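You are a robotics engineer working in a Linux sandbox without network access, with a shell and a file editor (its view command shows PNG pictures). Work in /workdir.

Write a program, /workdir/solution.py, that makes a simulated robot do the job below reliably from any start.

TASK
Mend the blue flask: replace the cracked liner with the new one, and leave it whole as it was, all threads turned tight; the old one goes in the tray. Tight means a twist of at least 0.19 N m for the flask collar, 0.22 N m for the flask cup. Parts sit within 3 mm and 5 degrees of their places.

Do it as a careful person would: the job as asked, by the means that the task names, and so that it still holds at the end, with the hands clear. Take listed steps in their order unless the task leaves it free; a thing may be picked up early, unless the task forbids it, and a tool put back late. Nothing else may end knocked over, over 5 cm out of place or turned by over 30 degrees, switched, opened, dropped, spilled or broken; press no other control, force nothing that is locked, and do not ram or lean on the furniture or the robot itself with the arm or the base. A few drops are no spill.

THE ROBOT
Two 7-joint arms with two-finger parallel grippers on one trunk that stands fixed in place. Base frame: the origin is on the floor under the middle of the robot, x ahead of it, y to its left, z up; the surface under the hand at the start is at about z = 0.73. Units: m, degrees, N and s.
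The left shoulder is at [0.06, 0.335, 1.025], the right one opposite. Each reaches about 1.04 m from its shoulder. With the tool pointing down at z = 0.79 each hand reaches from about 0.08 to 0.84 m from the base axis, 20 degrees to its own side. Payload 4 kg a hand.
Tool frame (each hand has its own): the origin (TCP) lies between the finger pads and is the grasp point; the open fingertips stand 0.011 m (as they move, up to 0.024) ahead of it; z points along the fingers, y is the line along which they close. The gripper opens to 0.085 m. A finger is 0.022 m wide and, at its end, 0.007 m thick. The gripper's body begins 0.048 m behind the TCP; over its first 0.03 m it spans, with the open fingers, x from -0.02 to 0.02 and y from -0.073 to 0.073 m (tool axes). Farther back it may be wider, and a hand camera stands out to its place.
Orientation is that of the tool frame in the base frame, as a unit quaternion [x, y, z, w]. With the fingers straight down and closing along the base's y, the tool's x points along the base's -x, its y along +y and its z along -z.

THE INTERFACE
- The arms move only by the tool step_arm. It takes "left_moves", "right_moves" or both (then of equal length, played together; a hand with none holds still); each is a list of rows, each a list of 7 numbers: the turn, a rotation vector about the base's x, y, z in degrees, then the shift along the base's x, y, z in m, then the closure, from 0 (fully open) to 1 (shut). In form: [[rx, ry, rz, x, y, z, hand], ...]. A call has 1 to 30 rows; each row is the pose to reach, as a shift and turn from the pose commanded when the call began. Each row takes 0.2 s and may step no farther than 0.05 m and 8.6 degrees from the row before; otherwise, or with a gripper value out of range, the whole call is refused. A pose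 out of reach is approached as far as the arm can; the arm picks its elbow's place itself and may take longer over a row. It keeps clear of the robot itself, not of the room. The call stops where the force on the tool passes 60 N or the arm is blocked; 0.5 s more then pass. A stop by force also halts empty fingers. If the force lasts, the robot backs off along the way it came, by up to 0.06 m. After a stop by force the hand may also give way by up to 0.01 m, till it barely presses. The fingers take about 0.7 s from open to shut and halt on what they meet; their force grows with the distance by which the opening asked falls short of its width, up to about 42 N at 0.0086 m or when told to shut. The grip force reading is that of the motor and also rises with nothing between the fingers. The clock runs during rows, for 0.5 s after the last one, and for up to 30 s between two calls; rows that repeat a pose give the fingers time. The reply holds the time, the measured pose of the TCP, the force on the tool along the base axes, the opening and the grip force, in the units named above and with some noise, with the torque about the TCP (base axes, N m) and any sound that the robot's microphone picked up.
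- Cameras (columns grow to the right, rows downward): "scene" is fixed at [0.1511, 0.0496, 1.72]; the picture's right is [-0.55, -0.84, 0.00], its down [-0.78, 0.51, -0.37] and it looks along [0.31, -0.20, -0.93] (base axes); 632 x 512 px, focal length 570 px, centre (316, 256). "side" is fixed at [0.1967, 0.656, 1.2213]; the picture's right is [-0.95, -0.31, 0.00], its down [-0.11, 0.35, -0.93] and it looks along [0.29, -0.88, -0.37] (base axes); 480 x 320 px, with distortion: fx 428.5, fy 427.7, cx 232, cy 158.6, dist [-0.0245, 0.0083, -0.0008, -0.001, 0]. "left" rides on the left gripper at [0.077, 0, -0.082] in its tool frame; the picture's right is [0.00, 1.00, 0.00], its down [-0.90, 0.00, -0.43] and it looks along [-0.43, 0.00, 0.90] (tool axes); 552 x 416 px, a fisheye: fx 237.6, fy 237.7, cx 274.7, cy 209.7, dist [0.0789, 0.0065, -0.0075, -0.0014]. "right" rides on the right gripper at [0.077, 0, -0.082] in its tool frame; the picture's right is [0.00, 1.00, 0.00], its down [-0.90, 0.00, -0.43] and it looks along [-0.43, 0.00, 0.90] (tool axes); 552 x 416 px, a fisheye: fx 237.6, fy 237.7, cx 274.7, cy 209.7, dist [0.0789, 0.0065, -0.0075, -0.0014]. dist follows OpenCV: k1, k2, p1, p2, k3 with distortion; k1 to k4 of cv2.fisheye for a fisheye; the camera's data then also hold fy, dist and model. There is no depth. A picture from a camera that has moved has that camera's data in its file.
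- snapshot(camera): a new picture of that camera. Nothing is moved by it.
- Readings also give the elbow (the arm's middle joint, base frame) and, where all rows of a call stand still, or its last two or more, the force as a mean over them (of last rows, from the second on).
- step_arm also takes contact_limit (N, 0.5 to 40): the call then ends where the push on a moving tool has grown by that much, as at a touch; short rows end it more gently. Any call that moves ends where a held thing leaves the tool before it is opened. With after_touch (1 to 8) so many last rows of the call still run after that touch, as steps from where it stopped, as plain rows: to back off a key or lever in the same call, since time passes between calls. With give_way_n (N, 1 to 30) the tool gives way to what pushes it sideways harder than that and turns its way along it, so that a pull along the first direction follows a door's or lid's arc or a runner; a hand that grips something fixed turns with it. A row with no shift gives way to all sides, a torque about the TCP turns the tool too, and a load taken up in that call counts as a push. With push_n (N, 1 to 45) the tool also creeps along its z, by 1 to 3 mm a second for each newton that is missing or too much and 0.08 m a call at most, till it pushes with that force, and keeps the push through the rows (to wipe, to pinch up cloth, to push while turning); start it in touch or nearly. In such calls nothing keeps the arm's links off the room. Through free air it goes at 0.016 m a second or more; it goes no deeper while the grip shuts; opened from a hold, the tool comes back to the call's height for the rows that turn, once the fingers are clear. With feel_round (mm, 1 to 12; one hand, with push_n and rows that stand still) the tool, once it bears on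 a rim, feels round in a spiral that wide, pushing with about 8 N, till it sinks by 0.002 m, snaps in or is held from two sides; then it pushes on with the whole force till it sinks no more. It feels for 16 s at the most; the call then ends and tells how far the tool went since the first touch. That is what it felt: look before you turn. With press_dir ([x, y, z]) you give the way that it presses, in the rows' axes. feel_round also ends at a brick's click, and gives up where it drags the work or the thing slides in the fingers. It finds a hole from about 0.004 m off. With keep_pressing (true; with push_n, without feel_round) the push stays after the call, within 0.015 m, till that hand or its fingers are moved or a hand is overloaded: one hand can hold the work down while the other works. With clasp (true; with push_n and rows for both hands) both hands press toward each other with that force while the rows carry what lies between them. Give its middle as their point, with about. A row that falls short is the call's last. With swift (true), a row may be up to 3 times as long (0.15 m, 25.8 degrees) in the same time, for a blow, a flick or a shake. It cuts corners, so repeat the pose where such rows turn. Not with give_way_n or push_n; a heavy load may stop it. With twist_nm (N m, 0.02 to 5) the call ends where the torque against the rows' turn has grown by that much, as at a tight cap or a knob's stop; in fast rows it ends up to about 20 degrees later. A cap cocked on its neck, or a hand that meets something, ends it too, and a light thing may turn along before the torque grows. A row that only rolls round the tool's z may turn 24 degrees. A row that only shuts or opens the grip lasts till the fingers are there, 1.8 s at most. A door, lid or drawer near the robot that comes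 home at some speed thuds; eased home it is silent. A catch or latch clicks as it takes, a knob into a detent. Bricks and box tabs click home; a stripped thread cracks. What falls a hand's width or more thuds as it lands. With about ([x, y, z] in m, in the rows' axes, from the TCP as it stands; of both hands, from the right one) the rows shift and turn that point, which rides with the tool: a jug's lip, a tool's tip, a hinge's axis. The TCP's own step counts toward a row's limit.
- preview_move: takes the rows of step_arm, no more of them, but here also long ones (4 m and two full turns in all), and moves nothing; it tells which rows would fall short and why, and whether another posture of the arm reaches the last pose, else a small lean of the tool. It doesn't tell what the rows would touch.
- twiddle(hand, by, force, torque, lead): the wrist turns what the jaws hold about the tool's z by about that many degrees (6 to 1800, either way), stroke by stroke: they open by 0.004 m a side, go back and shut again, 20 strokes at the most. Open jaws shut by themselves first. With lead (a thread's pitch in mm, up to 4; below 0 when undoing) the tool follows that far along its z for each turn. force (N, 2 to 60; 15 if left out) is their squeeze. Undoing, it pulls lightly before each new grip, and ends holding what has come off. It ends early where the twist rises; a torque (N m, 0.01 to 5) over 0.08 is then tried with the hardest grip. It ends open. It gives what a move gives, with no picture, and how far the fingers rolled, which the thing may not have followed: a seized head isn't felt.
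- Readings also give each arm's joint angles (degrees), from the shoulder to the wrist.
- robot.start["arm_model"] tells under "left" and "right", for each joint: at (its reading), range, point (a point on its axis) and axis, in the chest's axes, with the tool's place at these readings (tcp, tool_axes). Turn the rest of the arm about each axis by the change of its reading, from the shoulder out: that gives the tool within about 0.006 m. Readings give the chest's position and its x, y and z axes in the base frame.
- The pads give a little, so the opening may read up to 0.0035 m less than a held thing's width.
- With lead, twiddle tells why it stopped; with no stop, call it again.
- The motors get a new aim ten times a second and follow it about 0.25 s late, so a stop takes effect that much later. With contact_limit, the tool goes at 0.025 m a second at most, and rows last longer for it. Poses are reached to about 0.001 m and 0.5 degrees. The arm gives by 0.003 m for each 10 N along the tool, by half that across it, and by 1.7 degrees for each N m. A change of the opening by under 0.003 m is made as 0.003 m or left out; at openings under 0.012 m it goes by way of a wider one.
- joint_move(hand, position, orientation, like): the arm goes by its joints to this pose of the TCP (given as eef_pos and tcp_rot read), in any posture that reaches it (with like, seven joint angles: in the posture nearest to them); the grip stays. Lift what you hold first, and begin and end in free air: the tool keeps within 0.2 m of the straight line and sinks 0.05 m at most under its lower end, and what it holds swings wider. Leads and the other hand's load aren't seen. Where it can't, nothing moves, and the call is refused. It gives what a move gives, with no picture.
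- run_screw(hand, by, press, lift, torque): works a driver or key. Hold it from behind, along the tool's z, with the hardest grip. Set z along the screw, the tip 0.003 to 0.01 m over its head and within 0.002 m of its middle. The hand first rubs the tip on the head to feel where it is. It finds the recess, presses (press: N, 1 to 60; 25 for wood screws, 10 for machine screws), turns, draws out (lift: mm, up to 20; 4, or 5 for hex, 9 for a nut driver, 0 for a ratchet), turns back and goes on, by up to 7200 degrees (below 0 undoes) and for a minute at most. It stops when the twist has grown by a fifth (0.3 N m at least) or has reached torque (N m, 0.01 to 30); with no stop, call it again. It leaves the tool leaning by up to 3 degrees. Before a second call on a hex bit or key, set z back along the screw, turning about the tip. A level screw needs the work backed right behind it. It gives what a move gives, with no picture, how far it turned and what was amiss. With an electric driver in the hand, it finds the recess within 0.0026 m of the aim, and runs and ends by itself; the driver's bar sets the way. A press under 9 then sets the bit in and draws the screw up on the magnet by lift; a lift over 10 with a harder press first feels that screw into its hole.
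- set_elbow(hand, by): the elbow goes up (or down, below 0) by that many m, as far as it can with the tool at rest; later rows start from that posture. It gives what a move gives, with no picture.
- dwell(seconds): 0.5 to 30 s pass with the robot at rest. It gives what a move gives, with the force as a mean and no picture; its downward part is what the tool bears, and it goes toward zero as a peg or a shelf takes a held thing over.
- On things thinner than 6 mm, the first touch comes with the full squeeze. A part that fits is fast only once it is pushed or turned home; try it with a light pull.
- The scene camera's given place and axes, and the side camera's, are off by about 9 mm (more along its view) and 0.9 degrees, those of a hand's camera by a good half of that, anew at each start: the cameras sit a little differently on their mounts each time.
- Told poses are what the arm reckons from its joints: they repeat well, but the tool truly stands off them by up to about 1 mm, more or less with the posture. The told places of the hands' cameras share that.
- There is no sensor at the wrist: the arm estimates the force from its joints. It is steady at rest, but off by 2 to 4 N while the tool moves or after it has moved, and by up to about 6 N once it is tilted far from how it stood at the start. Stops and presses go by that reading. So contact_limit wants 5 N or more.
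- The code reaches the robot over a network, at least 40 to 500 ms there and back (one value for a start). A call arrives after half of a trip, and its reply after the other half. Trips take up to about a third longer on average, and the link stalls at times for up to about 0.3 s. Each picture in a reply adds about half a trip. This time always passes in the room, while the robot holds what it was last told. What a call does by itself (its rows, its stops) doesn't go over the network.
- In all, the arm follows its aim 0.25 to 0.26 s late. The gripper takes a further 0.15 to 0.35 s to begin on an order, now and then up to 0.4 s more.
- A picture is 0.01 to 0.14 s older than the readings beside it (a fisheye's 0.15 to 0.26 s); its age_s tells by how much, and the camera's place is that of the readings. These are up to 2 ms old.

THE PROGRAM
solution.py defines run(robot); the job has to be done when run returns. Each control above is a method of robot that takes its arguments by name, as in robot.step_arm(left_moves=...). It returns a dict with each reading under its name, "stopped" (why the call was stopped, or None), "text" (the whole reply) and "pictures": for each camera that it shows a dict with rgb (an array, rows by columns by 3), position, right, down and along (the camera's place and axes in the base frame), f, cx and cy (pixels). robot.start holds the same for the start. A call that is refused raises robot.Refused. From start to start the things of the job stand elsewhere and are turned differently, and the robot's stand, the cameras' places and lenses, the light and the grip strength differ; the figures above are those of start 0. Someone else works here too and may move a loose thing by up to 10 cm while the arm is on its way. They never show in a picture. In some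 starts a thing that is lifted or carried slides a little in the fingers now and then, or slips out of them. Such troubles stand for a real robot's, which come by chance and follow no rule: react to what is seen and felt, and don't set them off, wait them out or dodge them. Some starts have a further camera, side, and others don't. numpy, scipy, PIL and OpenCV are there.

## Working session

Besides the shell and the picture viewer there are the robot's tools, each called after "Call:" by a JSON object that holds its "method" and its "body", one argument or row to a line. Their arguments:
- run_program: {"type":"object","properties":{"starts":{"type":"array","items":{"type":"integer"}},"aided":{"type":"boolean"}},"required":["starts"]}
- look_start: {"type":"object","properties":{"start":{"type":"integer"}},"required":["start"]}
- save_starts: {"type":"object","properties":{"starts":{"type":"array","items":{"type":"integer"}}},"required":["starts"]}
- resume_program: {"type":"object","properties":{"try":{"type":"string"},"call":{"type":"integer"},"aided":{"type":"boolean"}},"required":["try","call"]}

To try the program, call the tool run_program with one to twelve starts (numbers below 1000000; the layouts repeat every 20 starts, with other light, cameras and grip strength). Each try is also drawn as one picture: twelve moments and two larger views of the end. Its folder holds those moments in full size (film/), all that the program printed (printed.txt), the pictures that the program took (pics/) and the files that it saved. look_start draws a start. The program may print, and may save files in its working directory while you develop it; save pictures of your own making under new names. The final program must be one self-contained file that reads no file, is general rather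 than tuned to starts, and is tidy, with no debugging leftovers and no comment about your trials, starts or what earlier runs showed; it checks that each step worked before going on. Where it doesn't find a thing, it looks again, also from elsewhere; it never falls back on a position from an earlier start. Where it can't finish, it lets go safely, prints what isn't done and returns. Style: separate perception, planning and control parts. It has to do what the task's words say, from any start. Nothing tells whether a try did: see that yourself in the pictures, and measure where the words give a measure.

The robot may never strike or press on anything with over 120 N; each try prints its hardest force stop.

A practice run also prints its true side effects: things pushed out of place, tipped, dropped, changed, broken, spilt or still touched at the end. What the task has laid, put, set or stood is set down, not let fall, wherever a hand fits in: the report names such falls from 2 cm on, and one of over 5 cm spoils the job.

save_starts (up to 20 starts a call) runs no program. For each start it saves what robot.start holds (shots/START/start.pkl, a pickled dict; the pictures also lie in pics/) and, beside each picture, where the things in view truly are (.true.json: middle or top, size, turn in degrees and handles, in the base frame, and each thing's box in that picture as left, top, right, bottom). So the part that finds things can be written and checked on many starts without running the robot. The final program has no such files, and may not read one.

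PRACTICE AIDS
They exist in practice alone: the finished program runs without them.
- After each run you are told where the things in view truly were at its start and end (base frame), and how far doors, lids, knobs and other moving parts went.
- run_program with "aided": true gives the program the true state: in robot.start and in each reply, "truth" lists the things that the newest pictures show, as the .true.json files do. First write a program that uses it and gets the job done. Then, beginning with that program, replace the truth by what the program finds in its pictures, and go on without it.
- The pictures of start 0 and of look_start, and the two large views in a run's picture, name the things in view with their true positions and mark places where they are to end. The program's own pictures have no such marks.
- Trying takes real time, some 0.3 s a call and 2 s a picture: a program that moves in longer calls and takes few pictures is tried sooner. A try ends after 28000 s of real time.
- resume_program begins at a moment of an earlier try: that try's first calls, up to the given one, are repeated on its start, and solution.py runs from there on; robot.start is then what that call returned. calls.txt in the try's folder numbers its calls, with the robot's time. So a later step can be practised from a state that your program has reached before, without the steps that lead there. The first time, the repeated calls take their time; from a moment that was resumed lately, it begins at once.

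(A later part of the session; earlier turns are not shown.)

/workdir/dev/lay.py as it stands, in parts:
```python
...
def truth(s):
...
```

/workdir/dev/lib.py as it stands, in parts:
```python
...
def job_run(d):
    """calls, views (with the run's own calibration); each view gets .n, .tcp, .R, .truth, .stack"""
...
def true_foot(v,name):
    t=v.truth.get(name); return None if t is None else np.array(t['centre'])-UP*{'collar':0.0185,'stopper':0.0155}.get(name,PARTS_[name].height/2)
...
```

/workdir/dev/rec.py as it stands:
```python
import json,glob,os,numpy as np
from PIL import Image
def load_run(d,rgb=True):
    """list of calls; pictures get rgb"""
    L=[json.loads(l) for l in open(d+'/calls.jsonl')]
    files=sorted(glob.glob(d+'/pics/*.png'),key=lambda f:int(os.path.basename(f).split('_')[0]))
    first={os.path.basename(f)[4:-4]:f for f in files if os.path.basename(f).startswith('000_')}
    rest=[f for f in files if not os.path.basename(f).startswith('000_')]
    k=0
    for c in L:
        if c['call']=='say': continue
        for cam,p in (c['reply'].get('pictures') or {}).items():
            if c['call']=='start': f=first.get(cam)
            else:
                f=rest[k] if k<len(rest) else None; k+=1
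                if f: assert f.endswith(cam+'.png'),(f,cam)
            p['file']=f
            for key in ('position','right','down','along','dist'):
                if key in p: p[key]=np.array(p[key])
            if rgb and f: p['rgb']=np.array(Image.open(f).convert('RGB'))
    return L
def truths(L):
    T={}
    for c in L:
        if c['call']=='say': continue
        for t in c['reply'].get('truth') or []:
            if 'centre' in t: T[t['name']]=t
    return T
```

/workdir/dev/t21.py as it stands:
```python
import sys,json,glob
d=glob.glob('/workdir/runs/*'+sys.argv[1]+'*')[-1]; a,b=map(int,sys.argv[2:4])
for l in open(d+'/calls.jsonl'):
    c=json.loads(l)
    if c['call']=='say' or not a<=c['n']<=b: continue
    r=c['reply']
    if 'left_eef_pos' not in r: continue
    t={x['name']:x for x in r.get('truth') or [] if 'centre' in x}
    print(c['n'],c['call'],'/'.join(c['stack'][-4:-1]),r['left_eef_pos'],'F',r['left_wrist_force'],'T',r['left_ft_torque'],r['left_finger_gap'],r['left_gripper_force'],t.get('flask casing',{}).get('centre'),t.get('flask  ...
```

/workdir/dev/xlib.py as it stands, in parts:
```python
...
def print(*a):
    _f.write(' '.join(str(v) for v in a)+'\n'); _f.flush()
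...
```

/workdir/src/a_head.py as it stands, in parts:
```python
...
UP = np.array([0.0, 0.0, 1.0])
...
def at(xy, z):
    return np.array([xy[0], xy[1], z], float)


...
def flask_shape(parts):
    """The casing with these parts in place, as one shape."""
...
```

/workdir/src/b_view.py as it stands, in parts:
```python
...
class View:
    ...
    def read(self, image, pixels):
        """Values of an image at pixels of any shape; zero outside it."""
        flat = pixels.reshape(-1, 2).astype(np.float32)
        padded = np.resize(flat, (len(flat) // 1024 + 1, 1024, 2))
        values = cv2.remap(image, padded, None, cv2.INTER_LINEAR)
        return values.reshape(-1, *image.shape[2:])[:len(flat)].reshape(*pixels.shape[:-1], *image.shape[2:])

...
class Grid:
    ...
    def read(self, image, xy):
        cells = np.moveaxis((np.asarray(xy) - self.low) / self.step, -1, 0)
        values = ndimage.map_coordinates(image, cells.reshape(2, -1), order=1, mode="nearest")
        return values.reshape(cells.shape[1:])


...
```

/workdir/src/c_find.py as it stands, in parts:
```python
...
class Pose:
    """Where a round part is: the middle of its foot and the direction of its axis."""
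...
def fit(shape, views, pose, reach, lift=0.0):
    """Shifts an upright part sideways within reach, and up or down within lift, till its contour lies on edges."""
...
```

View /workdir/tmp/a.png

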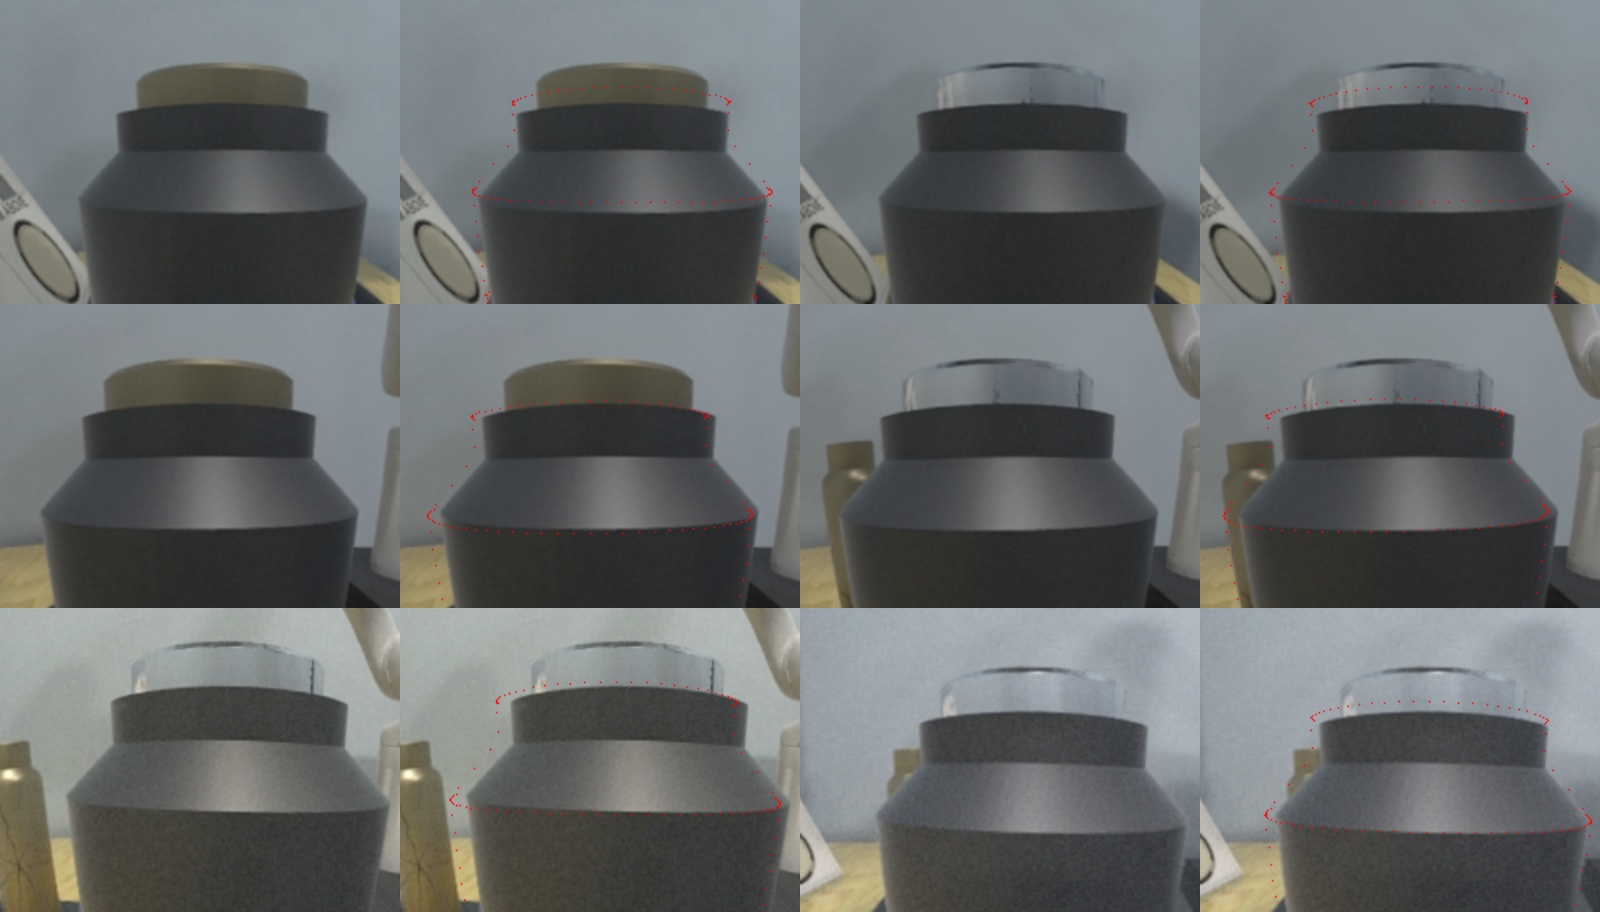

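```bash
cd /workdir; cat > dev/t24.py <<'E'
exec(open('/workdir/dev/lib.py').read())
say=lambda *a:None
np.set_printoptions(precision=1)
for d in sorted(sum([glob.glob('/workdir/runs/'+a+'*') for a in sys.argv[1:]],[])):
    L,V=job_run(d); byn={v.n:v for v in V}; out=[]
    for c in L:
        if c['call']=='say' and c['text'].startswith("flask [") and len(out)<8:
            names=re.findall(r"'([a-z ]+)'",c['text']); shape=flask_shape([PARTS_[n] for n in names])
            vs=[v for v in V if v.hand=='right' and v.n<=c['n']][-2:]
            f=at(vs[0].truth['casing']['centre'],vs[0].table)
            P=[fit(shape,[v],Pose(f,UP),0.006) for v in vs]
            half=((P[0].foot-P[1].foot)/2)@vs[0].R*1000; mean=((P[0].foot+P[1].foot)/2-f)*1000
            out.append(f"{len(names)}:{half[0]:+.1f},{half[1]:+.1f} m{np.hypot(*mean[:2]):.1f}")
    print(d[-3:],' | '.join(out))
E
python dev/t24.py 022
```

```text
180 4:-0.9,+0.6 m1.0 | 3:-0.5,+0.6 m1.4 | 2:-0.6,+0.7 m1.3 | 1:-4.4,+0.6 m3.0 | 0:-3.7,+0.5 m1.4 | 1:-2.9,+0.7 m3.0 | 2:-0.6,+0.7 m0.8 | 1:-2.9,+0.0 m0.3
181 4:-0.8,+0.4 m0.4 | 3:-0.2,+0.3 m0.4 | 2:-0.6,+0.5 m0.4 | 1:-0.2,+0.3 m0.2 | 0:-0.2,+0.3 m0.4 | 1:-0.5,+0.3 m0.2 | 2:-0.4,+0.4 m0.3 | 3:-0.4,+0.4 m0.3
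182 4:-0.5,+0.3 m0.6 | 4:-1.4,+0.4 m1.1 | 3:-0.1,+0.1 m0.8 | 2:-0.7,+0.4 m0.7 | 1:-0.4,+0.1 m0.2 | 0:-0.5,+0.3 m0.6 | 1:-0.4,+0.1 m0.9 | 2:-0.1,+0.1 m1.3
183 4:-0.6,+0.5 m1.0 | 3:-0.4,+0.2 m0.5 | 2:-0.1,+0.2 m1.3 | 1:-0.5,+0.4 m1.0 | 0:-0.3,+0.1 m1.0 | 1:-0.0,+0.4 m1.0 | 2:+0.1,+0.3 m1.1 | 3:-0.1,+0.2 m1.2
184 4:-0.6,+0.1 m0.3 | 3:-0.4,+0.5 m0.3 | 2:-0.1,+0.3 m0.3 | 1:-0.5,+0.5 m0.6 | 0:-0.6,+0.1 m0.3 | 1:-0.3,+0.2 m0.4 | 2:-0.2,+0.4 m0.7 | 3:-0.3,+0.2 m0.8
185 4:-0.3,-0.0 m0.3 | 3:+0.0,+0.0 m1.4 | 2:-0.1,+0.1 m1.2 | 1:-0.1,+0.1 m1.5 | 0:-0.3,-0.0 m1.3 | 1:-0.1,+0.1 m0.9 | 2:+0.1,+0.1 m0.4 | 3:-0.1,+0.1 m0.7
186 4:-0.9,+0.4 m0.8 | 3:-0.8,+0.5 m1.0 | 2:-0.9,+0.7 m0.9 | 1:-1.1,+0.8 m0.6 | 0:-0.9,+0.7 m1.0 | 1:-0.8,+0.5 m1.0 | 2:-0.8,+0.8 m0.0 | 3:-0.9,+0.7 m0.6
187 4:-0.6,+0.5 m0.6 | 3:-0.2,+0.3 m0.8 | 2:-0.1,+0.4 m0.6 | 1:-0.2,+0.3 m0.8 | 0:-0.9,+0.5 m0.8 | 1:-0.6,+0.5 m0.7 | 2:+0.3,+0.2 m1.1 | 3:+0.0,+0.3 m1.0
188 4:-0.7,+0.6 m0.7 | 3:-0.6,+0.8 m0.6 | 2:-0.6,+1.0 m0.8 | 1:-1.1,+0.7 m0.3 | 0:-0.3,+0.8 m0.8 | 1:-0.6,+1.0 m1.4 | 2:-0.7,+0.9 m0.9 | 3:-0.3,+0.8 m0.8
189 4:-0.7,+0.3 m0.9 | 3:-0.2,+0.4 m1.2 | 2:-0.3,+0.5 m1.1 | 1:-0.7,+0.6 m0.7 | 0:-0.7,+0.3 m0.9 | 1:-0.4,+0.4 m0.6 | 2:+0.1,+0.4 m0.9 | 3:-0.4,+0.4 m0.8
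190 4:-0.4,+0.4 m2.2 | 3:-0.3,+0.5 m2.5 | 2:-0.0,+0.3 m2.3 | 1:-2.0,+0.2 m2.6 | 0:-1.9,+0.1 m3.2 | 1:-0.2,+0.4 m1.7 | 2:+0.3,+0.0 m1.6 | 1:-2.2,+0.3 m2.4
191 4:-0.7,+0.2 m0.3 | 3:-0.4,+0.4 m0.3 | 2:-0.5,+0.2 m0.0 | 1:-0.6,+0.3 m0.7 | 0:-0.4,+0.4 m0.3 | 1:-0.3,+0.2 m0.2 | 2:-0.3,+0.2 m0.9 | 3:-0.5,+0.2 m0.4
```

```bash
cd /workdir; python dev/show.py 022_start180 92 141 tc | grep -E " T |still|feel" | cut -c1-220; python dev/t21.py 022_start180 100 104 | cut -c1-200; echo; python dev/show.py 022_start189 0 1000 ty | grep -E "casing|TROUBLE" | grep -v "slide casing.* 1.0$" | cut -c1-170 | head -40
```

```text
95 192s close_on/feel/move r [0.5928, -0.0485, 0.9007] F [-0.1, 0.7, 1.4] gap 0.0825  
99 |    T | casing (0.593, -0.05, 0.807) t0 y-63 | collar (0.593, -0.05, 0.89) t0 y145 | cracked liner (0.593, -0.05, 0.827) t0 y-63
99 202s pull_free/feel/move r [0.593, -0.0497, 0.9047] F [1.3, 0.8, -1.0] gap 0.0576 stopped in row 4 (right hand): the force on the tool changed by as muc 
99 202s still on collar 930.0
105 |    T | collar (0.593, -0.05, 0.892) t0 y-5
107 |    T | casing (0.593, -0.051, 0.81) t1 y-62 | collar (0.592, -0.05, 0.895) t1 y-5 | cracked liner (0.593, -0.05, 0.83) t1 y-63
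107 220s pull_free/feel/move r [0.5932, -0.0496, 0.9065] F [2.2, -0.9, -0.3] gap 0.0583 stopped in row 4 (right hand): the force on the tool changed by as muc 
107 220s still on collar 1140.0
113 |    T | collar (0.592, -0.05, 0.898) t1 y-155
115 |    T | casing (0.593, -0.051, 0.814) t1 y-62 | collar (0.592, -0.049, 0.901) t1 y-155 | cracked liner (0.592, -0.051, 0.834) t1 y-62
115 238s pull_free/feel/move r [0.5924, -0.0491, 0.9068] F [0.9, 0.2, 1.0] gap 0.058 stopped in row 4 (right hand): the force on the tool changed by as muc 
115 238s still on collar 1350.0
116 |    T | casing (0.593, -0.051, 0.812) t1 y-62 | collar (0.592, -0.049, 0.899) t1 y-155 | cracked liner (0.593, -0.05, 0.832) t1 y-62
117 |    T | casing (0.593, -0.052, 0.814) t1 y-63 | collar (0.592, -0.05, 0.901) t1 y-155 | cracked liner (0.592, -0.051, 0.834) t1 y-63
123 |    T | collar (0.592, -0.049, 0.914) t1 y55
123 256s pull_free/feel/move r [0.5924, -0.0487, 0.9152] F [0.1, 1.3, 0.8] gap 0.0572  
124 |    T | collar (0.592, -0.049, 0.963) t1 y55
126 |    T | collar (0.555, -0.143, 0.964) t1 y-103
127 |    T | collar (0.54, -0.181, 0.964) t1 y-166
129 |    T | collar (0.539, -0.181, 0.796) t1 y-165
130 |    T | collar (0.54, -0.182, 0.75) t1 y-166
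130 273s lower/feel/move r [0.54, -0.1805, 0.7503] F [0.1, 0.5, 2.6] gap 0.0572 stopped in row 13 (right hand): the force on the tool changed by as mu 
131 |    T | collar (0.539, -0.181, 0.748) t0 y-166
100 step_arm unscrew/go/move [0.5925, -0.0526, 0.8173] F [-1.0, 0.7, -5.3] T [-0.69, -0.24, 0.29] 0.0636 29.9 [0.592, -0.05, 0.806] 0 []
101 step_arm regrip/set_gap/rows [0.5929, -0.0531, 0.8178] F [0.2, -0.8, -5.6] T [-0.66, 0.21, 0.32] 0.0636 29.4 [0.593, -0.051, 0.807] 0 []
102 step_arm regrip/turn/rows [0.5928, -0.053, 0.8176] F [0.2, -1.1, -5.4] T [-0.64, 0.16, 0.25] 0.0636 29.2 [0.593, -0.05, 0.807] 0 []
103 step_arm regrip/go/move [0.5929, -0.053, 0.8178] F [0.2, -0.9, -4.9] T [-0.59, 0.14, 0.25] 0.0636 29.5 [0.593, -0.05, 0.807] 0 []
104 step_arm grip/set_gap/rows [0.593, -0.0531, 0.8177] F [0.8, -1.2, -5.5] T [-0.72, 0.12, 0.34] 0.0636 29.9 [0.593, -0.051, 0.807] 0 []

0 |    T | casing (0.416, 0.104, 0.805) t0 y-72 | new liner (0.551, 0.118, 0.817) t0 y-117 | cup (0.416, 0.104, 0.896) t0 y-72 | tray (0.515, -0.19, 0.745) t0 y-90
29 67s note casing 0
59 |    T | casing (0.416, 0.104, 0.806) t0 y-62 | cup (0.415, 0.105, 0.903) t0 y-149
61 |    T | casing (0.415, 0.103, 0.808) t1 y-62 | cup (0.415, 0.104, 0.905) t1 y-149
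67 |    T | casing (0.414, 0.107, 0.806) t0 y57 | cup (0.413, 0.106, 0.908) t0 y30
85 203s slide casing 8.5 -15.5 0.12
85 203s TROUBLE the flask has tilted in the left hand
120 285s note casing 0
271 |    T | casing (0.414, 0.108, 0.805) t0 y54
282 |    T | casing (0.414, 0.108, 0.805) t0 y50
314 692s slide casing -0.5 0.0 0.99
323 711s slide casing -0.5 0.0 0.96
337 738s slide casing -0.5 0.0 0.96
360 |    T | casing (0.414, 0.108, 0.805) t0 y47 | cup (0.414, 0.108, 0.896) t0 y-143
```

```bash
cd /workdir; python dev/show.py 022_start189 36 76 tcy | grep -v -E " tray | find " | cut -c1-200; python dev/t21.py 022_start189 56 70 | cut -c1-170;  python dev/show.py 022_start182 0 140 t | grep -v -E " tray | find |locate" | cut -c1-200 | tail -32
```

```text
36 80s slide casing 0.0 0.0 1.0
36 80s flask ['cracked liner', 'collar', 'stopper', 'cup'] [0.4164 0.1039] [0.4149 0.1051] 0.49 0.49
37 80s height cup [-0.0007 -0.0025 -0.0003] 0.57
38 84s close_on/go/move r [0.4164, 0.105, 0.9666] F [-1.0, 1.1, 0.1] gap 0.0852  
39 88s close_on/feel/move r [0.4152, 0.1041, 0.9022] F [-1.3, 0.6, -0.9] gap 0.0852  
40 90s grip/set_gap/rows r [0.4154, 0.1043, 0.902] F [-1.8, 0.2, 0.2] gap 0.0653  
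41 |    T | cup (0.414, 0.105, 0.899) t0 y138
41 97s unscrew/turn/rows r [0.4154, 0.1041, 0.9042] F [2.7, -0.5, 0.0] gap 0.0653  
42 |    T | cup (0.416, 0.104, 0.898) t0 y138
42 98s regrip/set_gap/rows r [0.4149, 0.1044, 0.9041] F [-0.1, 0.6, -0.6] gap 0.0852  
43 102s regrip/turn/rows r [0.4145, 0.1049, 0.9046] F [-1.1, 0.4, -1.4] gap 0.0852  
44 104s regrip/go/move r [0.416, 0.1039, 0.9041] F [-1.3, 0.4, -1.3] gap 0.0852  
45 106s grip/set_gap/rows r [0.416, 0.104, 0.9042] F [-2.1, 0.1, 0.0] gap 0.0639  
46 |    T | cup (0.415, 0.104, 0.901) t0 y-12
46 112s unscrew/turn/rows r [0.4162, 0.1039, 0.9063] F [0.3, -0.6, -2.5] gap 0.0639  
47 114s regrip/set_gap/rows r [0.4162, 0.104, 0.9063] F [-0.1, 0.0, -1.5] gap 0.0852  
48 118s regrip/turn/rows r [0.416, 0.1037, 0.9069] F [-0.7, 0.1, -0.3] gap 0.0852  
49 119s regrip/go/move r [0.416, 0.1051, 0.9065] F [-1.0, -0.2, -0.7] gap 0.0852  
50 122s grip/set_gap/rows r [0.4156, 0.1045, 0.9074] F [-0.5, 0.3, -1.1] gap 0.0653  
51 |    T | cup (0.414, 0.105, 0.903) t1 y-162
51 128s unscrew/turn/rows r [0.416, 0.1042, 0.9087] F [1.4, -0.9, -1.6] gap 0.0653  
52 128s note cup 0
53 |    T | cup (0.414, 0.105, 0.91) t1 y-162
53 130s pull_free/feel/move r [0.4154, 0.1046, 0.9163] F [-0.7, -0.4, -2.7] gap 0.0653 stopped in row 4 (right hand): the force on the tool changed by as muc 
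53 130s still on cup 630.0
54 |    T | cup (0.414, 0.106, 0.908) t2 y-162
54 132s unscrew/go/move r [0.4158, 0.1051, 0.9137] F [-2.5, -1.1, 5.7] gap 0.0653  
55 |    T | cup (0.415, 0.105, 0.903) t1 y-162
55 133s regrip/set_gap/rows r [0.4163, 0.1043, 0.9086] F [-0.3, -0.1, 0.1] gap 0.0852  
56 138s regrip/turn/rows r [0.4166, 0.1042, 0.909] F [-0.4, 0.1, -1.8] gap 0.0852  
57 139s regrip/go/move r [0.4159, 0.1046, 0.9078] F [-0.3, 0.0, -1.6] gap 0.0852  
58 141s grip/set_gap/rows r [0.4159, 0.1046, 0.9083] F [-0.5, -0.1, -1.4] gap 0.0653  
59 |    T | casing (0.416, 0.104, 0.806) t0 y-62 | cup (0.415, 0.105, 0.903) t0 y-149
59 148s unscrew/turn/rows r [0.4158, 0.1046, 0.9106] F [-1.2, 1.0, -1.4] gap 0.0639  
60 148s note cup 0
61 |    T | casing (0.415, 0.103, 0.808) t1 y-62 | cup (0.415, 0.104, 0.905) t1 y-149
61 150s pull_free/feel/move r [0.4154, 0.1043, 0.9126] F [-0.5, 1.6, -1.8] gap 0.0639 stopped in row 4 (right hand): the force on the tool changed by as muc 
61 150s still on cup 840.0
62 151s unscrew/go/move r [0.4157, 0.1046, 0.9118] F [-1.5, -0.7, 1.3] gap 0.0639  
63 152s regrip/set_gap/rows r [0.4156, 0.1049, 0.9108] F [-1.2, 0.4, -0.8] gap 0.0852  
64 157s regrip/turn/rows r [0.4156, 0.1053, 0.9109] F [0.1, 0.3, -1.1] gap 0.0852  
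65 158s regrip/go/move r [0.4161, 0.1039, 0.9085] F [0.2, 0.3, -1.1] gap 0.0852  
66 160s grip/set_gap/rows r [0.416, 0.1039, 0.9087] F [-0.2, 0.2, -0.8] gap 0.0653  
67 |    T | casing (0.414, 0.107, 0.806) t0 y57 | cup (0.413, 0.106, 0.908) t0 y30
67 167s unscrew/turn/rows r [0.4169, 0.1047, 0.9114] F [0.4, 1.9, -0.5] gap 0.0644  
68 167s note cup 0
69 |    T | cup (0.413, 0.106, 0.918) t0 y30
69 169s pull_free/feel/move r [0.4164, 0.1045, 0.9221] F [0.7, 2.1, -1.9] gap 0.0644  
70 |    T | cup (0.413, 0.105, 0.996) t0 y30
70 171s bring/go/move r [0.4165, 0.1038, 1.0001] F [-0.3, 0.2, -1.2] gap 0.0644  
71 172s set_down/carry/raise_elbow r [0.4164, 0.1038, 0.9999] F [-0.4, 0.8, -0.5] gap 0.0644  
72 |    T | cup (0.482, -0.017, 0.996) t0 y-89
72 177s bring/go/move r [0.4799, -0.0189, 0.9995] F [-1.1, 0.6, -2.2] gap 0.0644  
73 |    T | stopper (0.414, 0.109, 0.914) t0 y59 | collar (0.414, 0.108, 0.888) t0 y57 | cracked liner (0.414, 0.108, 0.826) t0 y60
73 177s slide cup 0.5 0.5 0.95
74 |    T | cup (0.483, -0.018, 0.813) t0 y-89
74 181s bring/go/move r [0.481, -0.0202, 0.8168] F [-0.3, 0.0, -0.9] gap 0.0644  
75 |    T | cup (0.483, -0.017, 0.77) t0 y-89
75 184s lower/feel/move r [0.4812, -0.0198, 0.774] F [-1.1, -0.4, -0.5] gap 0.0644 stopped in row 14 (right hand): the force on the tool changed by as mu 
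75 184s down cup [ 0.0007 -0.     -0.0027]
76 186s let_go/set_gap/rows r [0.4813, -0.0198, 0.7739] F [-0.9, -0.4, -0.7] gap 0.0852  
56 step_arm regrip/turn/rows [0.4154, 0.1029, 0.8163] F [-1.6, -2.0, -7.1] T [-0.26, 0.05, 0.21] 0.0644 37.6 [0.415, 0.103, 0.806] 1 []
57 step_arm regrip/go/move [0.4155, 0.1029, 0.8163] F [-1.7, -2.0, -7.1] T [-0.25, 0.07, 0.21] 0.0644 38.5 [0.415, 0.103, 0.806] 1 []
58 step_arm grip/set_gap/rows [0.4155, 0.103, 0.8162] F [-1.5, -1.9, -7.4] T [-0.22, 0.04, 0.21] 0.0644 38.7 [0.415, 0.103, 0.806] 1 []
59 step_arm unscrew/turn/rows [0.4159, 0.1034, 0.8163] F [-2.2, -0.7, -5.5] T [0.01, -0.02, 1.06] 0.0636 35.9 [0.416, 0.104, 0.806] 0 []
61 step_arm pull_free/feel/move [0.4156, 0.1023, 0.818] F [-2.3, -1.3, -4.3] T [-0.16, 0.02, 0.39] 0.0636 34.9 [0.415, 0.103, 0.808] 1 []
62 step_arm unscrew/go/move [0.4159, 0.1027, 0.8174] F [-1.1, -1.4, -7.9] T [-0.37, 0.08, 0.43] 0.0636 35.3 [0.416, 0.104, 0.807] 1 []
63 step_arm regrip/set_gap/rows [0.4155, 0.1023, 0.8178] F [-0.5, -1.7, -5.5] T [0.02, 0.11, 0.09] 0.0636 35.4 [0.415, 0.103, 0.808] 1 []
64 step_arm regrip/turn/rows [0.4154, 0.1024, 0.8177] F [-0.9, -2.1, -4.5] T [0.13, 0.14, 0.14] 0.0636 35.7 [0.415, 0.103, 0.808] 1 []
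65 step_arm regrip/go/move [0.4154, 0.1023, 0.8177] F [-0.9, -2.0, -4.6] T [0.11, 0.12, 0.15] 0.0636 34.8 [0.415, 0.103, 0.808] 1 []
66 step_arm grip/set_gap/rows [0.4155, 0.1024, 0.8177] F [-1.2, -2.1, -4.5] T [0.15, 0.14, 0.22] 0.0636 35.1 [0.415, 0.103, 0.808] 1 []
67 step_arm unscrew/turn/rows [0.4152, 0.1019, 0.8178] F [-3.6, -3.8, -4.7] T [0.13, 0.05, 0.46] 0.0644 37.6 [0.414, 0.107, 0.806] 0 []
69 step_arm pull_free/feel/move [0.4153, 0.1019, 0.8181] F [-3.9, -3.7, -3.8] T [0.13, -0.01, 0.4] 0.0644 37.9 [0.414, 0.107, 0.806] 0 []
70 step_arm bring/go/move [0.4154, 0.1023, 0.8178] F [-2.5, -2.9, -5.7] T [-0.18, 0.06, 0.43] 0.0644 37.8 [0.414, 0.107, 0.806] 0 []
49 79s shift 1.916802858659139e-07
52 81s side [-0.0004  0.0011  0.    ] 0.41
55 84s note casing 0
62 95s slide casing 0.0 0.0 1.0
62 95s flask ['cracked liner', 'collar', 'stopper', 'cup'] [0.4813 0.059 ] [0.4801 0.059 ] 0.43 0.36
63 95s height cup [-0.0008  0.0023  0.0009] 0.57
67 |    T | cup (0.481, 0.059, 0.899) t0 y94
72 |    T | cup (0.48, 0.06, 0.901) t0 y-57
77 |    T | cup (0.481, 0.059, 0.903) t0 y153
78 137s note cup 0
79 |    T | cup (0.481, 0.059, 0.915) t0 y153
80 |    T | cup (0.48, 0.06, 0.902) t0 y153
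80 141s TROUBLE the cup has slipped out of the right hand
106 189s scene ['cracked liner', 'collar', 'stopper', 'cup'] [0.4814 0.06  ] {'new liner': array([0.3392, 0.1201])}
106 189s plan 0.012 9 0.26987779064927175
106 189s hold Hold(azimuth=-75, spot=array([0.4814, 0.06  ]), lift=0.0) []
112 208s side [ 0.0003 -0.0016  0.    ] 0.39
114 209s side [-0.0006  0.0009  0.    ] 0.38
117 215s note casing 0
124 226s slide casing 0.0 0.0 1.0
124 226s flask ['cracked liner', 'collar', 'stopper', 'cup'] [0.4818 0.0579] [0.4807 0.0598] 0.37 0.31
125 226s height cup [-0.0011  0.0022  0.0067] 0.63
129 |    T | casing (0.48, 0.061, 0.805) t0 y-106
130 240s note cup 0
131 |    T | cup (0.479, 0.06, 0.914) t0 y166
132 |    T | cup (0.478, 0.06, 0.99) t0 y166
133 |    T | cup (0.383, -0.039, 0.99) t0 y30
134 |    T | stopper (0.479, 0.061, 0.913) t0 y-107 | collar (0.48, 0.062, 0.887) t0 y-107
134 248s slide cup 0.5 -0.5 0.78
135 |    T | cup (0.382, -0.039, 0.808) t0 y30
136 |    T | cup (0.382, -0.039, 0.77) t0 y30
136 254s down cup [-0.0005  0.0004  0.0027]
```

```bash
cd /workdir; grep -c "still on" runs/0{18,19,20,21,22}*/calls.jsonl | grep -v ":0"; python dev/show.py 022_start182 125 150 tcy | grep -v -E " tray | find " | cut -c1-180; python dev/t21.py 022_start182 127 146 | cut -c1-170; python dev/t21.py 022_start180 104 124 | cut -c1-170 | awk 'NR%4==0'
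```

```text
runs/022_start180/calls.jsonl:21
runs/022_start189/calls.jsonl:2
runs/022_start190/calls.jsonl:36
125 226s height cup [-0.0011  0.0022  0.0067] 0.63
126 228s close_on/go/move r [0.4811, 0.0591, 0.9717] F [0.4, 0.5, -0.6] gap 0.0852  
127 232s close_on/feel/move r [0.4812, 0.0586, 0.9072] F [-1.0, 0.7, -0.6] gap 0.0849  
128 234s grip/set_gap/rows r [0.4813, 0.0586, 0.9075] F [-1.2, 0.3, -0.3] gap 0.0645  
129 |    T | casing (0.48, 0.061, 0.805) t0 y-106 | cup (0.479, 0.061, 0.902) t0 y166
129 240s unscrew/turn/rows r [0.4819, 0.0591, 0.9104] F [2.6, 1.4, -2.8] gap 0.0651  
130 240s note cup 0
131 |    T | cup (0.479, 0.06, 0.914) t0 y166
131 242s pull_free/feel/move r [0.4812, 0.0585, 0.9219] F [0.7, 1.6, -0.5] gap 0.0651  
132 |    T | cup (0.478, 0.06, 0.99) t0 y166
132 243s bring/go/move r [0.4811, 0.0585, 0.9988] F [0.5, 1.1, -1.4] gap 0.0651  
133 |    T | cup (0.383, -0.039, 0.99) t0 y30
133 248s bring/go/move r [0.3804, -0.04, 0.9983] F [-0.4, 1.5, -1.9] gap 0.0651  
134 |    T | stopper (0.479, 0.061, 0.913) t0 y-107 | collar (0.48, 0.062, 0.887) t0 y-107
134 248s slide cup 0.5 -0.5 0.78
135 |    T | cup (0.382, -0.039, 0.808) t0 y30
135 251s bring/go/move r [0.3802, -0.04, 0.8157] F [-0.8, 1.4, -0.2] gap 0.0651  
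136 |    T | cup (0.382, -0.039, 0.77) t0 y30
136 254s lower/feel/move r [0.3797, -0.0396, 0.7782] F [-0.4, 1.4, -1.0] gap 0.0651 stopped in row 12 (right hand): the force on the tool changed by as mu 
136 254s down cup [-0.0005  0.0004  0.0027]
137 255s let_go/set_gap/rows r [0.3798, -0.0395, 0.7782] F [-0.3, 1.6, -1.2] gap 0.0852  
138 257s let_go/go/move r [0.3797, -0.0406, 1.0002] F [-1.4, -1.1, -1.5] gap 0.0852  
139 261s fly/go/move r [0.4822, 0.0599, 0.9992] F [-1.5, 1.3, -1.1] gap 0.0852  
140 262s fly/go/move r [0.4805, 0.058, 0.9904] F [-2.6, 0.9, -0.5] gap 0.0852  
142 267s fly/go/move r [0.4811, 0.0588, 0.9903] F [-1.6, 1.2, -1.5] gap 0.0852  
143 268s fly/go/move r [0.4811, 0.0598, 0.9899] F [-1.1, 0.7, -1.4] gap 0.0852  
145 |    T | cracked liner (0.48, 0.062, 0.825) t0 y-107
145 268s slide casing 7.0 -7.5 -0.39
145 268s TROUBLE the flask has tilted in the left hand
146 270s let_go/go/move r [0.4817, 0.0586, 1.0295] F [-0.9, 1.0, -0.9] gap 0.0852  
147 272s clear_hands/go/move r [0.3994, -0.2594, 1.1011] F [-1.7, 1.9, -2.2] gap 0.0852  
148 274s release_flask/set_gap/rows l [0.4809, 0.0595, 0.8144] F [0.7, 1.8, -5.3] gap 0.0852  
149 276s release_flask/go/move l [0.4484, 0.18, 0.8149] F [0.1, 1.1, -5.9] gap 0.0852  
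150 278s release_flask/go/move l [0.4487, 0.1796, 0.9996] F [0.3, 1.6, -5.7] gap 0.0852  
127 step_arm close_on/feel/move [0.4807, 0.0593, 0.8145] F [-1.0, 3.4, -6.3] T [-0.53, -0.03, 0.26] 0.0645 22.9 [0.48, 0.06, 0.805] 0 []
128 step_arm grip/set_gap/rows [0.4807, 0.0593, 0.8145] F [-1.3, 3.4, -6.4] T [-0.76, -0.02, 0.31] 0.0645 22.3 [0.481, 0.06, 0.805] 0 []
129 step_arm unscrew/turn/rows [0.4806, 0.0588, 0.8145] F [-1.1, -1.1, -5.4] T [-0.35, -0.11, 0.7] 0.0636 20.5 [0.48, 0.061, 0.805] 0 []
131 step_arm pull_free/feel/move [0.4808, 0.0591, 0.8144] F [-0.8, 1.4, -5.8] T [-0.4, -0.04, 0.21] 0.0636 20.8 [0.48, 0.062, 0.805] 0 []
132 step_arm bring/go/move [0.481, 0.0595, 0.8143] F [0.0, 1.7, -5.0] T [-0.42, 0.05, 0.25] 0.0636 20.5 [0.48, 0.062, 0.805] 0 []
133 step_arm bring/go/move [0.4809, 0.0594, 0.8143] F [0.1, 1.9, -5.1] T [-0.41, -0.01, 0.28] 0.0636 21.5 [0.48, 0.062, 0.805] 0 []
135 step_arm bring/go/move [0.4809, 0.0594, 0.8143] F [-0.1, 1.9, -5.5] T [-0.46, 0.0, 0.29] 0.0636 21.3 [0.48, 0.062, 0.805] 0 []
136 step_arm lower/feel/move [0.4809, 0.0594, 0.8143] F [-0.1, 2.1, -5.2] T [-0.42, -0.01, 0.3] 0.0636 21.3 [0.48, 0.062, 0.805] 0 []
137 step_arm let_go/set_gap/rows [0.4809, 0.0594, 0.8143] F [-0.1, 1.8, -5.2] T [-0.42, -0.05, 0.33] 0.0636 21.0 [0.48, 0.062, 0.805] 0 []
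138 step_arm let_go/go/move [0.4809, 0.0594, 0.8143] F [-0.1, 1.9, -5.2] T [-0.42, 0.01, 0.32] 0.0636 20.6 [0.48, 0.062, 0.805] 0 []
139 step_arm fly/go/move [0.4809, 0.0595, 0.8143] F [-0.2, 1.8, -5.1] T [-0.41, 0.02, 0.3] 0.0636 21.6 [0.48, 0.062, 0.805] 0 []
140 step_arm fly/go/move [0.4809, 0.0595, 0.8143] F [0.0, 1.8, -5.3] T [-0.43, 0.0, 0.3] 0.0636 21.2 [0.48, 0.062, 0.805] 0 []
142 step_arm fly/go/move [0.4809, 0.0594, 0.8143] F [0.0, 1.8, -5.1] T [-0.4, 0.01, 0.31] 0.0636 20.6 [0.48, 0.062, 0.805] 0 []
143 step_arm fly/go/move [0.4809, 0.0594, 0.8143] F [-0.2, 1.9, -5.0] T [-0.4, 0.0, 0.34] 0.0636 20.8 [0.48, 0.062, 0.805] 0 []
146 step_arm let_go/go/move [0.4809, 0.0594, 0.8143] F [-0.1, 1.7, -5.1] T [-0.42, 0.01, 0.29] 0.0636 21.3 [0.48, 0.062, 0.805] 0 []
108 step_arm unscrew/go/move [0.593, -0.0528, 0.8206] F [2.2, 0.5, -7.2] T [-0.71, -0.1, 0.15] 0.0636 29.9 [0.593, -0.05, 0.809] 1 []
112 step_arm grip/set_gap/rows [0.5927, -0.0532, 0.8216] F [1.1, 0.6, -5.8] T [-0.73, 0.07, 0.28] 0.0636 29.7 [0.593, -0.051, 0.81] 1 []
117 step_arm regrip/set_gap/rows [0.5928, -0.0539, 0.8254] F [2.0, 0.6, -5.3] T [-0.84, 0.03, 0.06] 0.0636 29.8 [0.593, -0.052, 0.814] 1 []
121 step_arm unscrew/turn/rows [0.5931, -0.0533, 0.8254] F [2.3, 0.8, -5.4] T [-0.85, -0.03, 0.28] 0.0636 29.4 [0.593, -0.051, 0.814] 1 []
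```

```bash
cd /workdir; cat > dev/t25.py <<'E'
exec(open('/workdir/dev/lib.py').read())
say=lambda *a:None
def lift_of(part,view,seat,reach,lift,starts):
    return max((fit(part,[view],Pose(seat+z*UP,UP),reach,lift) for z in starts),key=lambda p:p.quality)
for d in sorted(sum([glob.glob('/workdir/runs/'+a+'*') for a in sys.argv[1:]],[])):
    L,V=job_run(d); byn={v.n:v for v in V}; out=[]
    for c in L:
        if c['call']=='say' and c['text'].startswith("height") and len(out)<8:
            name=c['text'].split()[1]; part=PARTS_[name]; v=byn[c['n']]
            seat=at(v.truth['casing']['centre'],v.table+part.seat); true=true_foot(v,name)[2]-0.73-part.seat
            t0=time.time(); p=lift_of(part,v,seat,0.004,0.003,np.arange(0,0.017,0.004))
            out.append(f"{name[:3]} {true*1000:.0f}>{(p.foot[2]-seat[2])*1000:.1f} q{p.quality:.2f}")
    print(d[-3:],' | '.join(out),round(time.time()-t0,1))
E
python dev/t25.py 020 022 021_start162 021_start168
```

```text
139 col 14>12.4 q0.23 | col 1>-0.9 q0.41 | cup 0>-0.4 q0.61 0.1
157 col 1>-0.3 q0.43 | cup 0>0.4 q0.56 0.1
162 col 1>-1.6 q0.45 | cup 0>-1.0 q0.62 0.1
168 col 1>-0.2 q0.42 | cup 0>0.3 q0.57 0.1
180 cup 0>-2.1 q0.58 | col 1>-2.6 q0.43 | col 15>11.0 q0.19 | col 1>-2.7 q0.44 | col 1>-2.9 q0.46 | col 14>-2.1 q0.19 | col 1>-2.9 q0.44 | col 1>-3.0 q0.45 0.2
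181 cup 0>0.1 q0.58 | col 1>-0.5 q0.44 | col 1>-0.4 q0.45 | cup 0>0.3 q0.58 0.1
182 cup 0>0.8 q0.57 | cup 6>6.8 q0.61 | col 1>0.5 q0.44 | col 1>0.5 q0.42 | cup 0>1.1 q0.60 0.1
183 cup 0>-0.2 q0.59 | col 1>-0.7 q0.46 | col 1>-0.5 q0.46 | cup 0>0.1 q0.62 0.1
184 cup 0>-0.5 q0.62 | col 1>-1.1 q0.46 | col 14>12.6 q0.26 | col 1>-1.3 q0.44 | cup 0>-1.0 q0.61 0.1
185 cup 0>-0.7 q0.57 | col 1>-1.3 q0.42 | col 14>12.5 q0.24 | col 1>-1.1 q0.43 | cup 0>-0.7 q0.54 0.1
186 cup 0>1.6 q0.54 | col 1>1.2 q0.47 | col 1>1.2 q0.47 | cup 0>1.3 q0.57 0.1
187 cup 0>-2.0 q0.59 | col 1>-2.5 q0.42 | col 1>-2.7 q0.41 | cup 0>-2.1 q0.61 0.1
188 cup 0>0.8 q0.59 | col 1>0.3 q0.44 | col 14>13.0 q0.21 | col 1>0.3 q0.42 | cup 0>0.5 q0.61 0.1
189 cup 0>-0.3 q0.57 | col 1>-0.8 q0.45 | col 1>-0.9 q0.44 | cup 0>-0.2 q0.57 0.1
190 cup 0>0.5 q0.56 | col 1>-0.1 q0.44 | col 1>-0.5 q0.43 | col 1>-0.1 q0.47 | col 14>13.3 q0.27 | col 1>-0.1 q0.46 | col 1>0.0 q0.47 | col 1>-0.2 q0.46 0.2
191 cup 0>-0.5 q0.56 | col 1>-0.8 q0.41 | col 15>13.1 q0.33 | col 1>-1.0 q0.40 | cup 0>-0.8 q0.56 0.1
```

```bash
cd /workdir; ls; ls src dev; wc -l src/*.py; cat dev/mk.sh
```

```text
dev
pics
runs
shots
solution.py
src
start0
tmp
dev:
col.py
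e1.py
e10.py
e2.py
e3.py
e4.py
e5.py
e6.py
e7.py
e8.py
e9.py
geo.py
hook.py
jumps.py
lay.py
lib.py
log.txt
mk.sh
mont.py
rec.py
replay.py
s1.py
s2.py
show.py
t1.py
t10.py
t11.py
t12.py
t13.py
t14.py
t15.py
t16.py
t17.py
t18.py
t19.py
t2.py
t20.py
t21.py
t22.py
t23.py
t24.py
t25.py
t3.py
t4.py
t5.py
t6.py
t7.py
t8.py
t9.py
x1.py
x_trouble.py
xlib.py

src:
a_head.py
b_view.py
c_find.py
d_plan.py
e_control.py
f_job.py
  132 src/a_head.py
  224 src/b_view.py
  259 src/c_find.py
  413 src/d_plan.py
  204 src/e_control.py
  486 src/f_job.py
 1718 total
#!/bin/bash
# mk.sh [experiment]: development build with the logging hook
cd /workdir; cat src/*.py "$@" dev/hook.py > solution.py; python -c "import solution"
```

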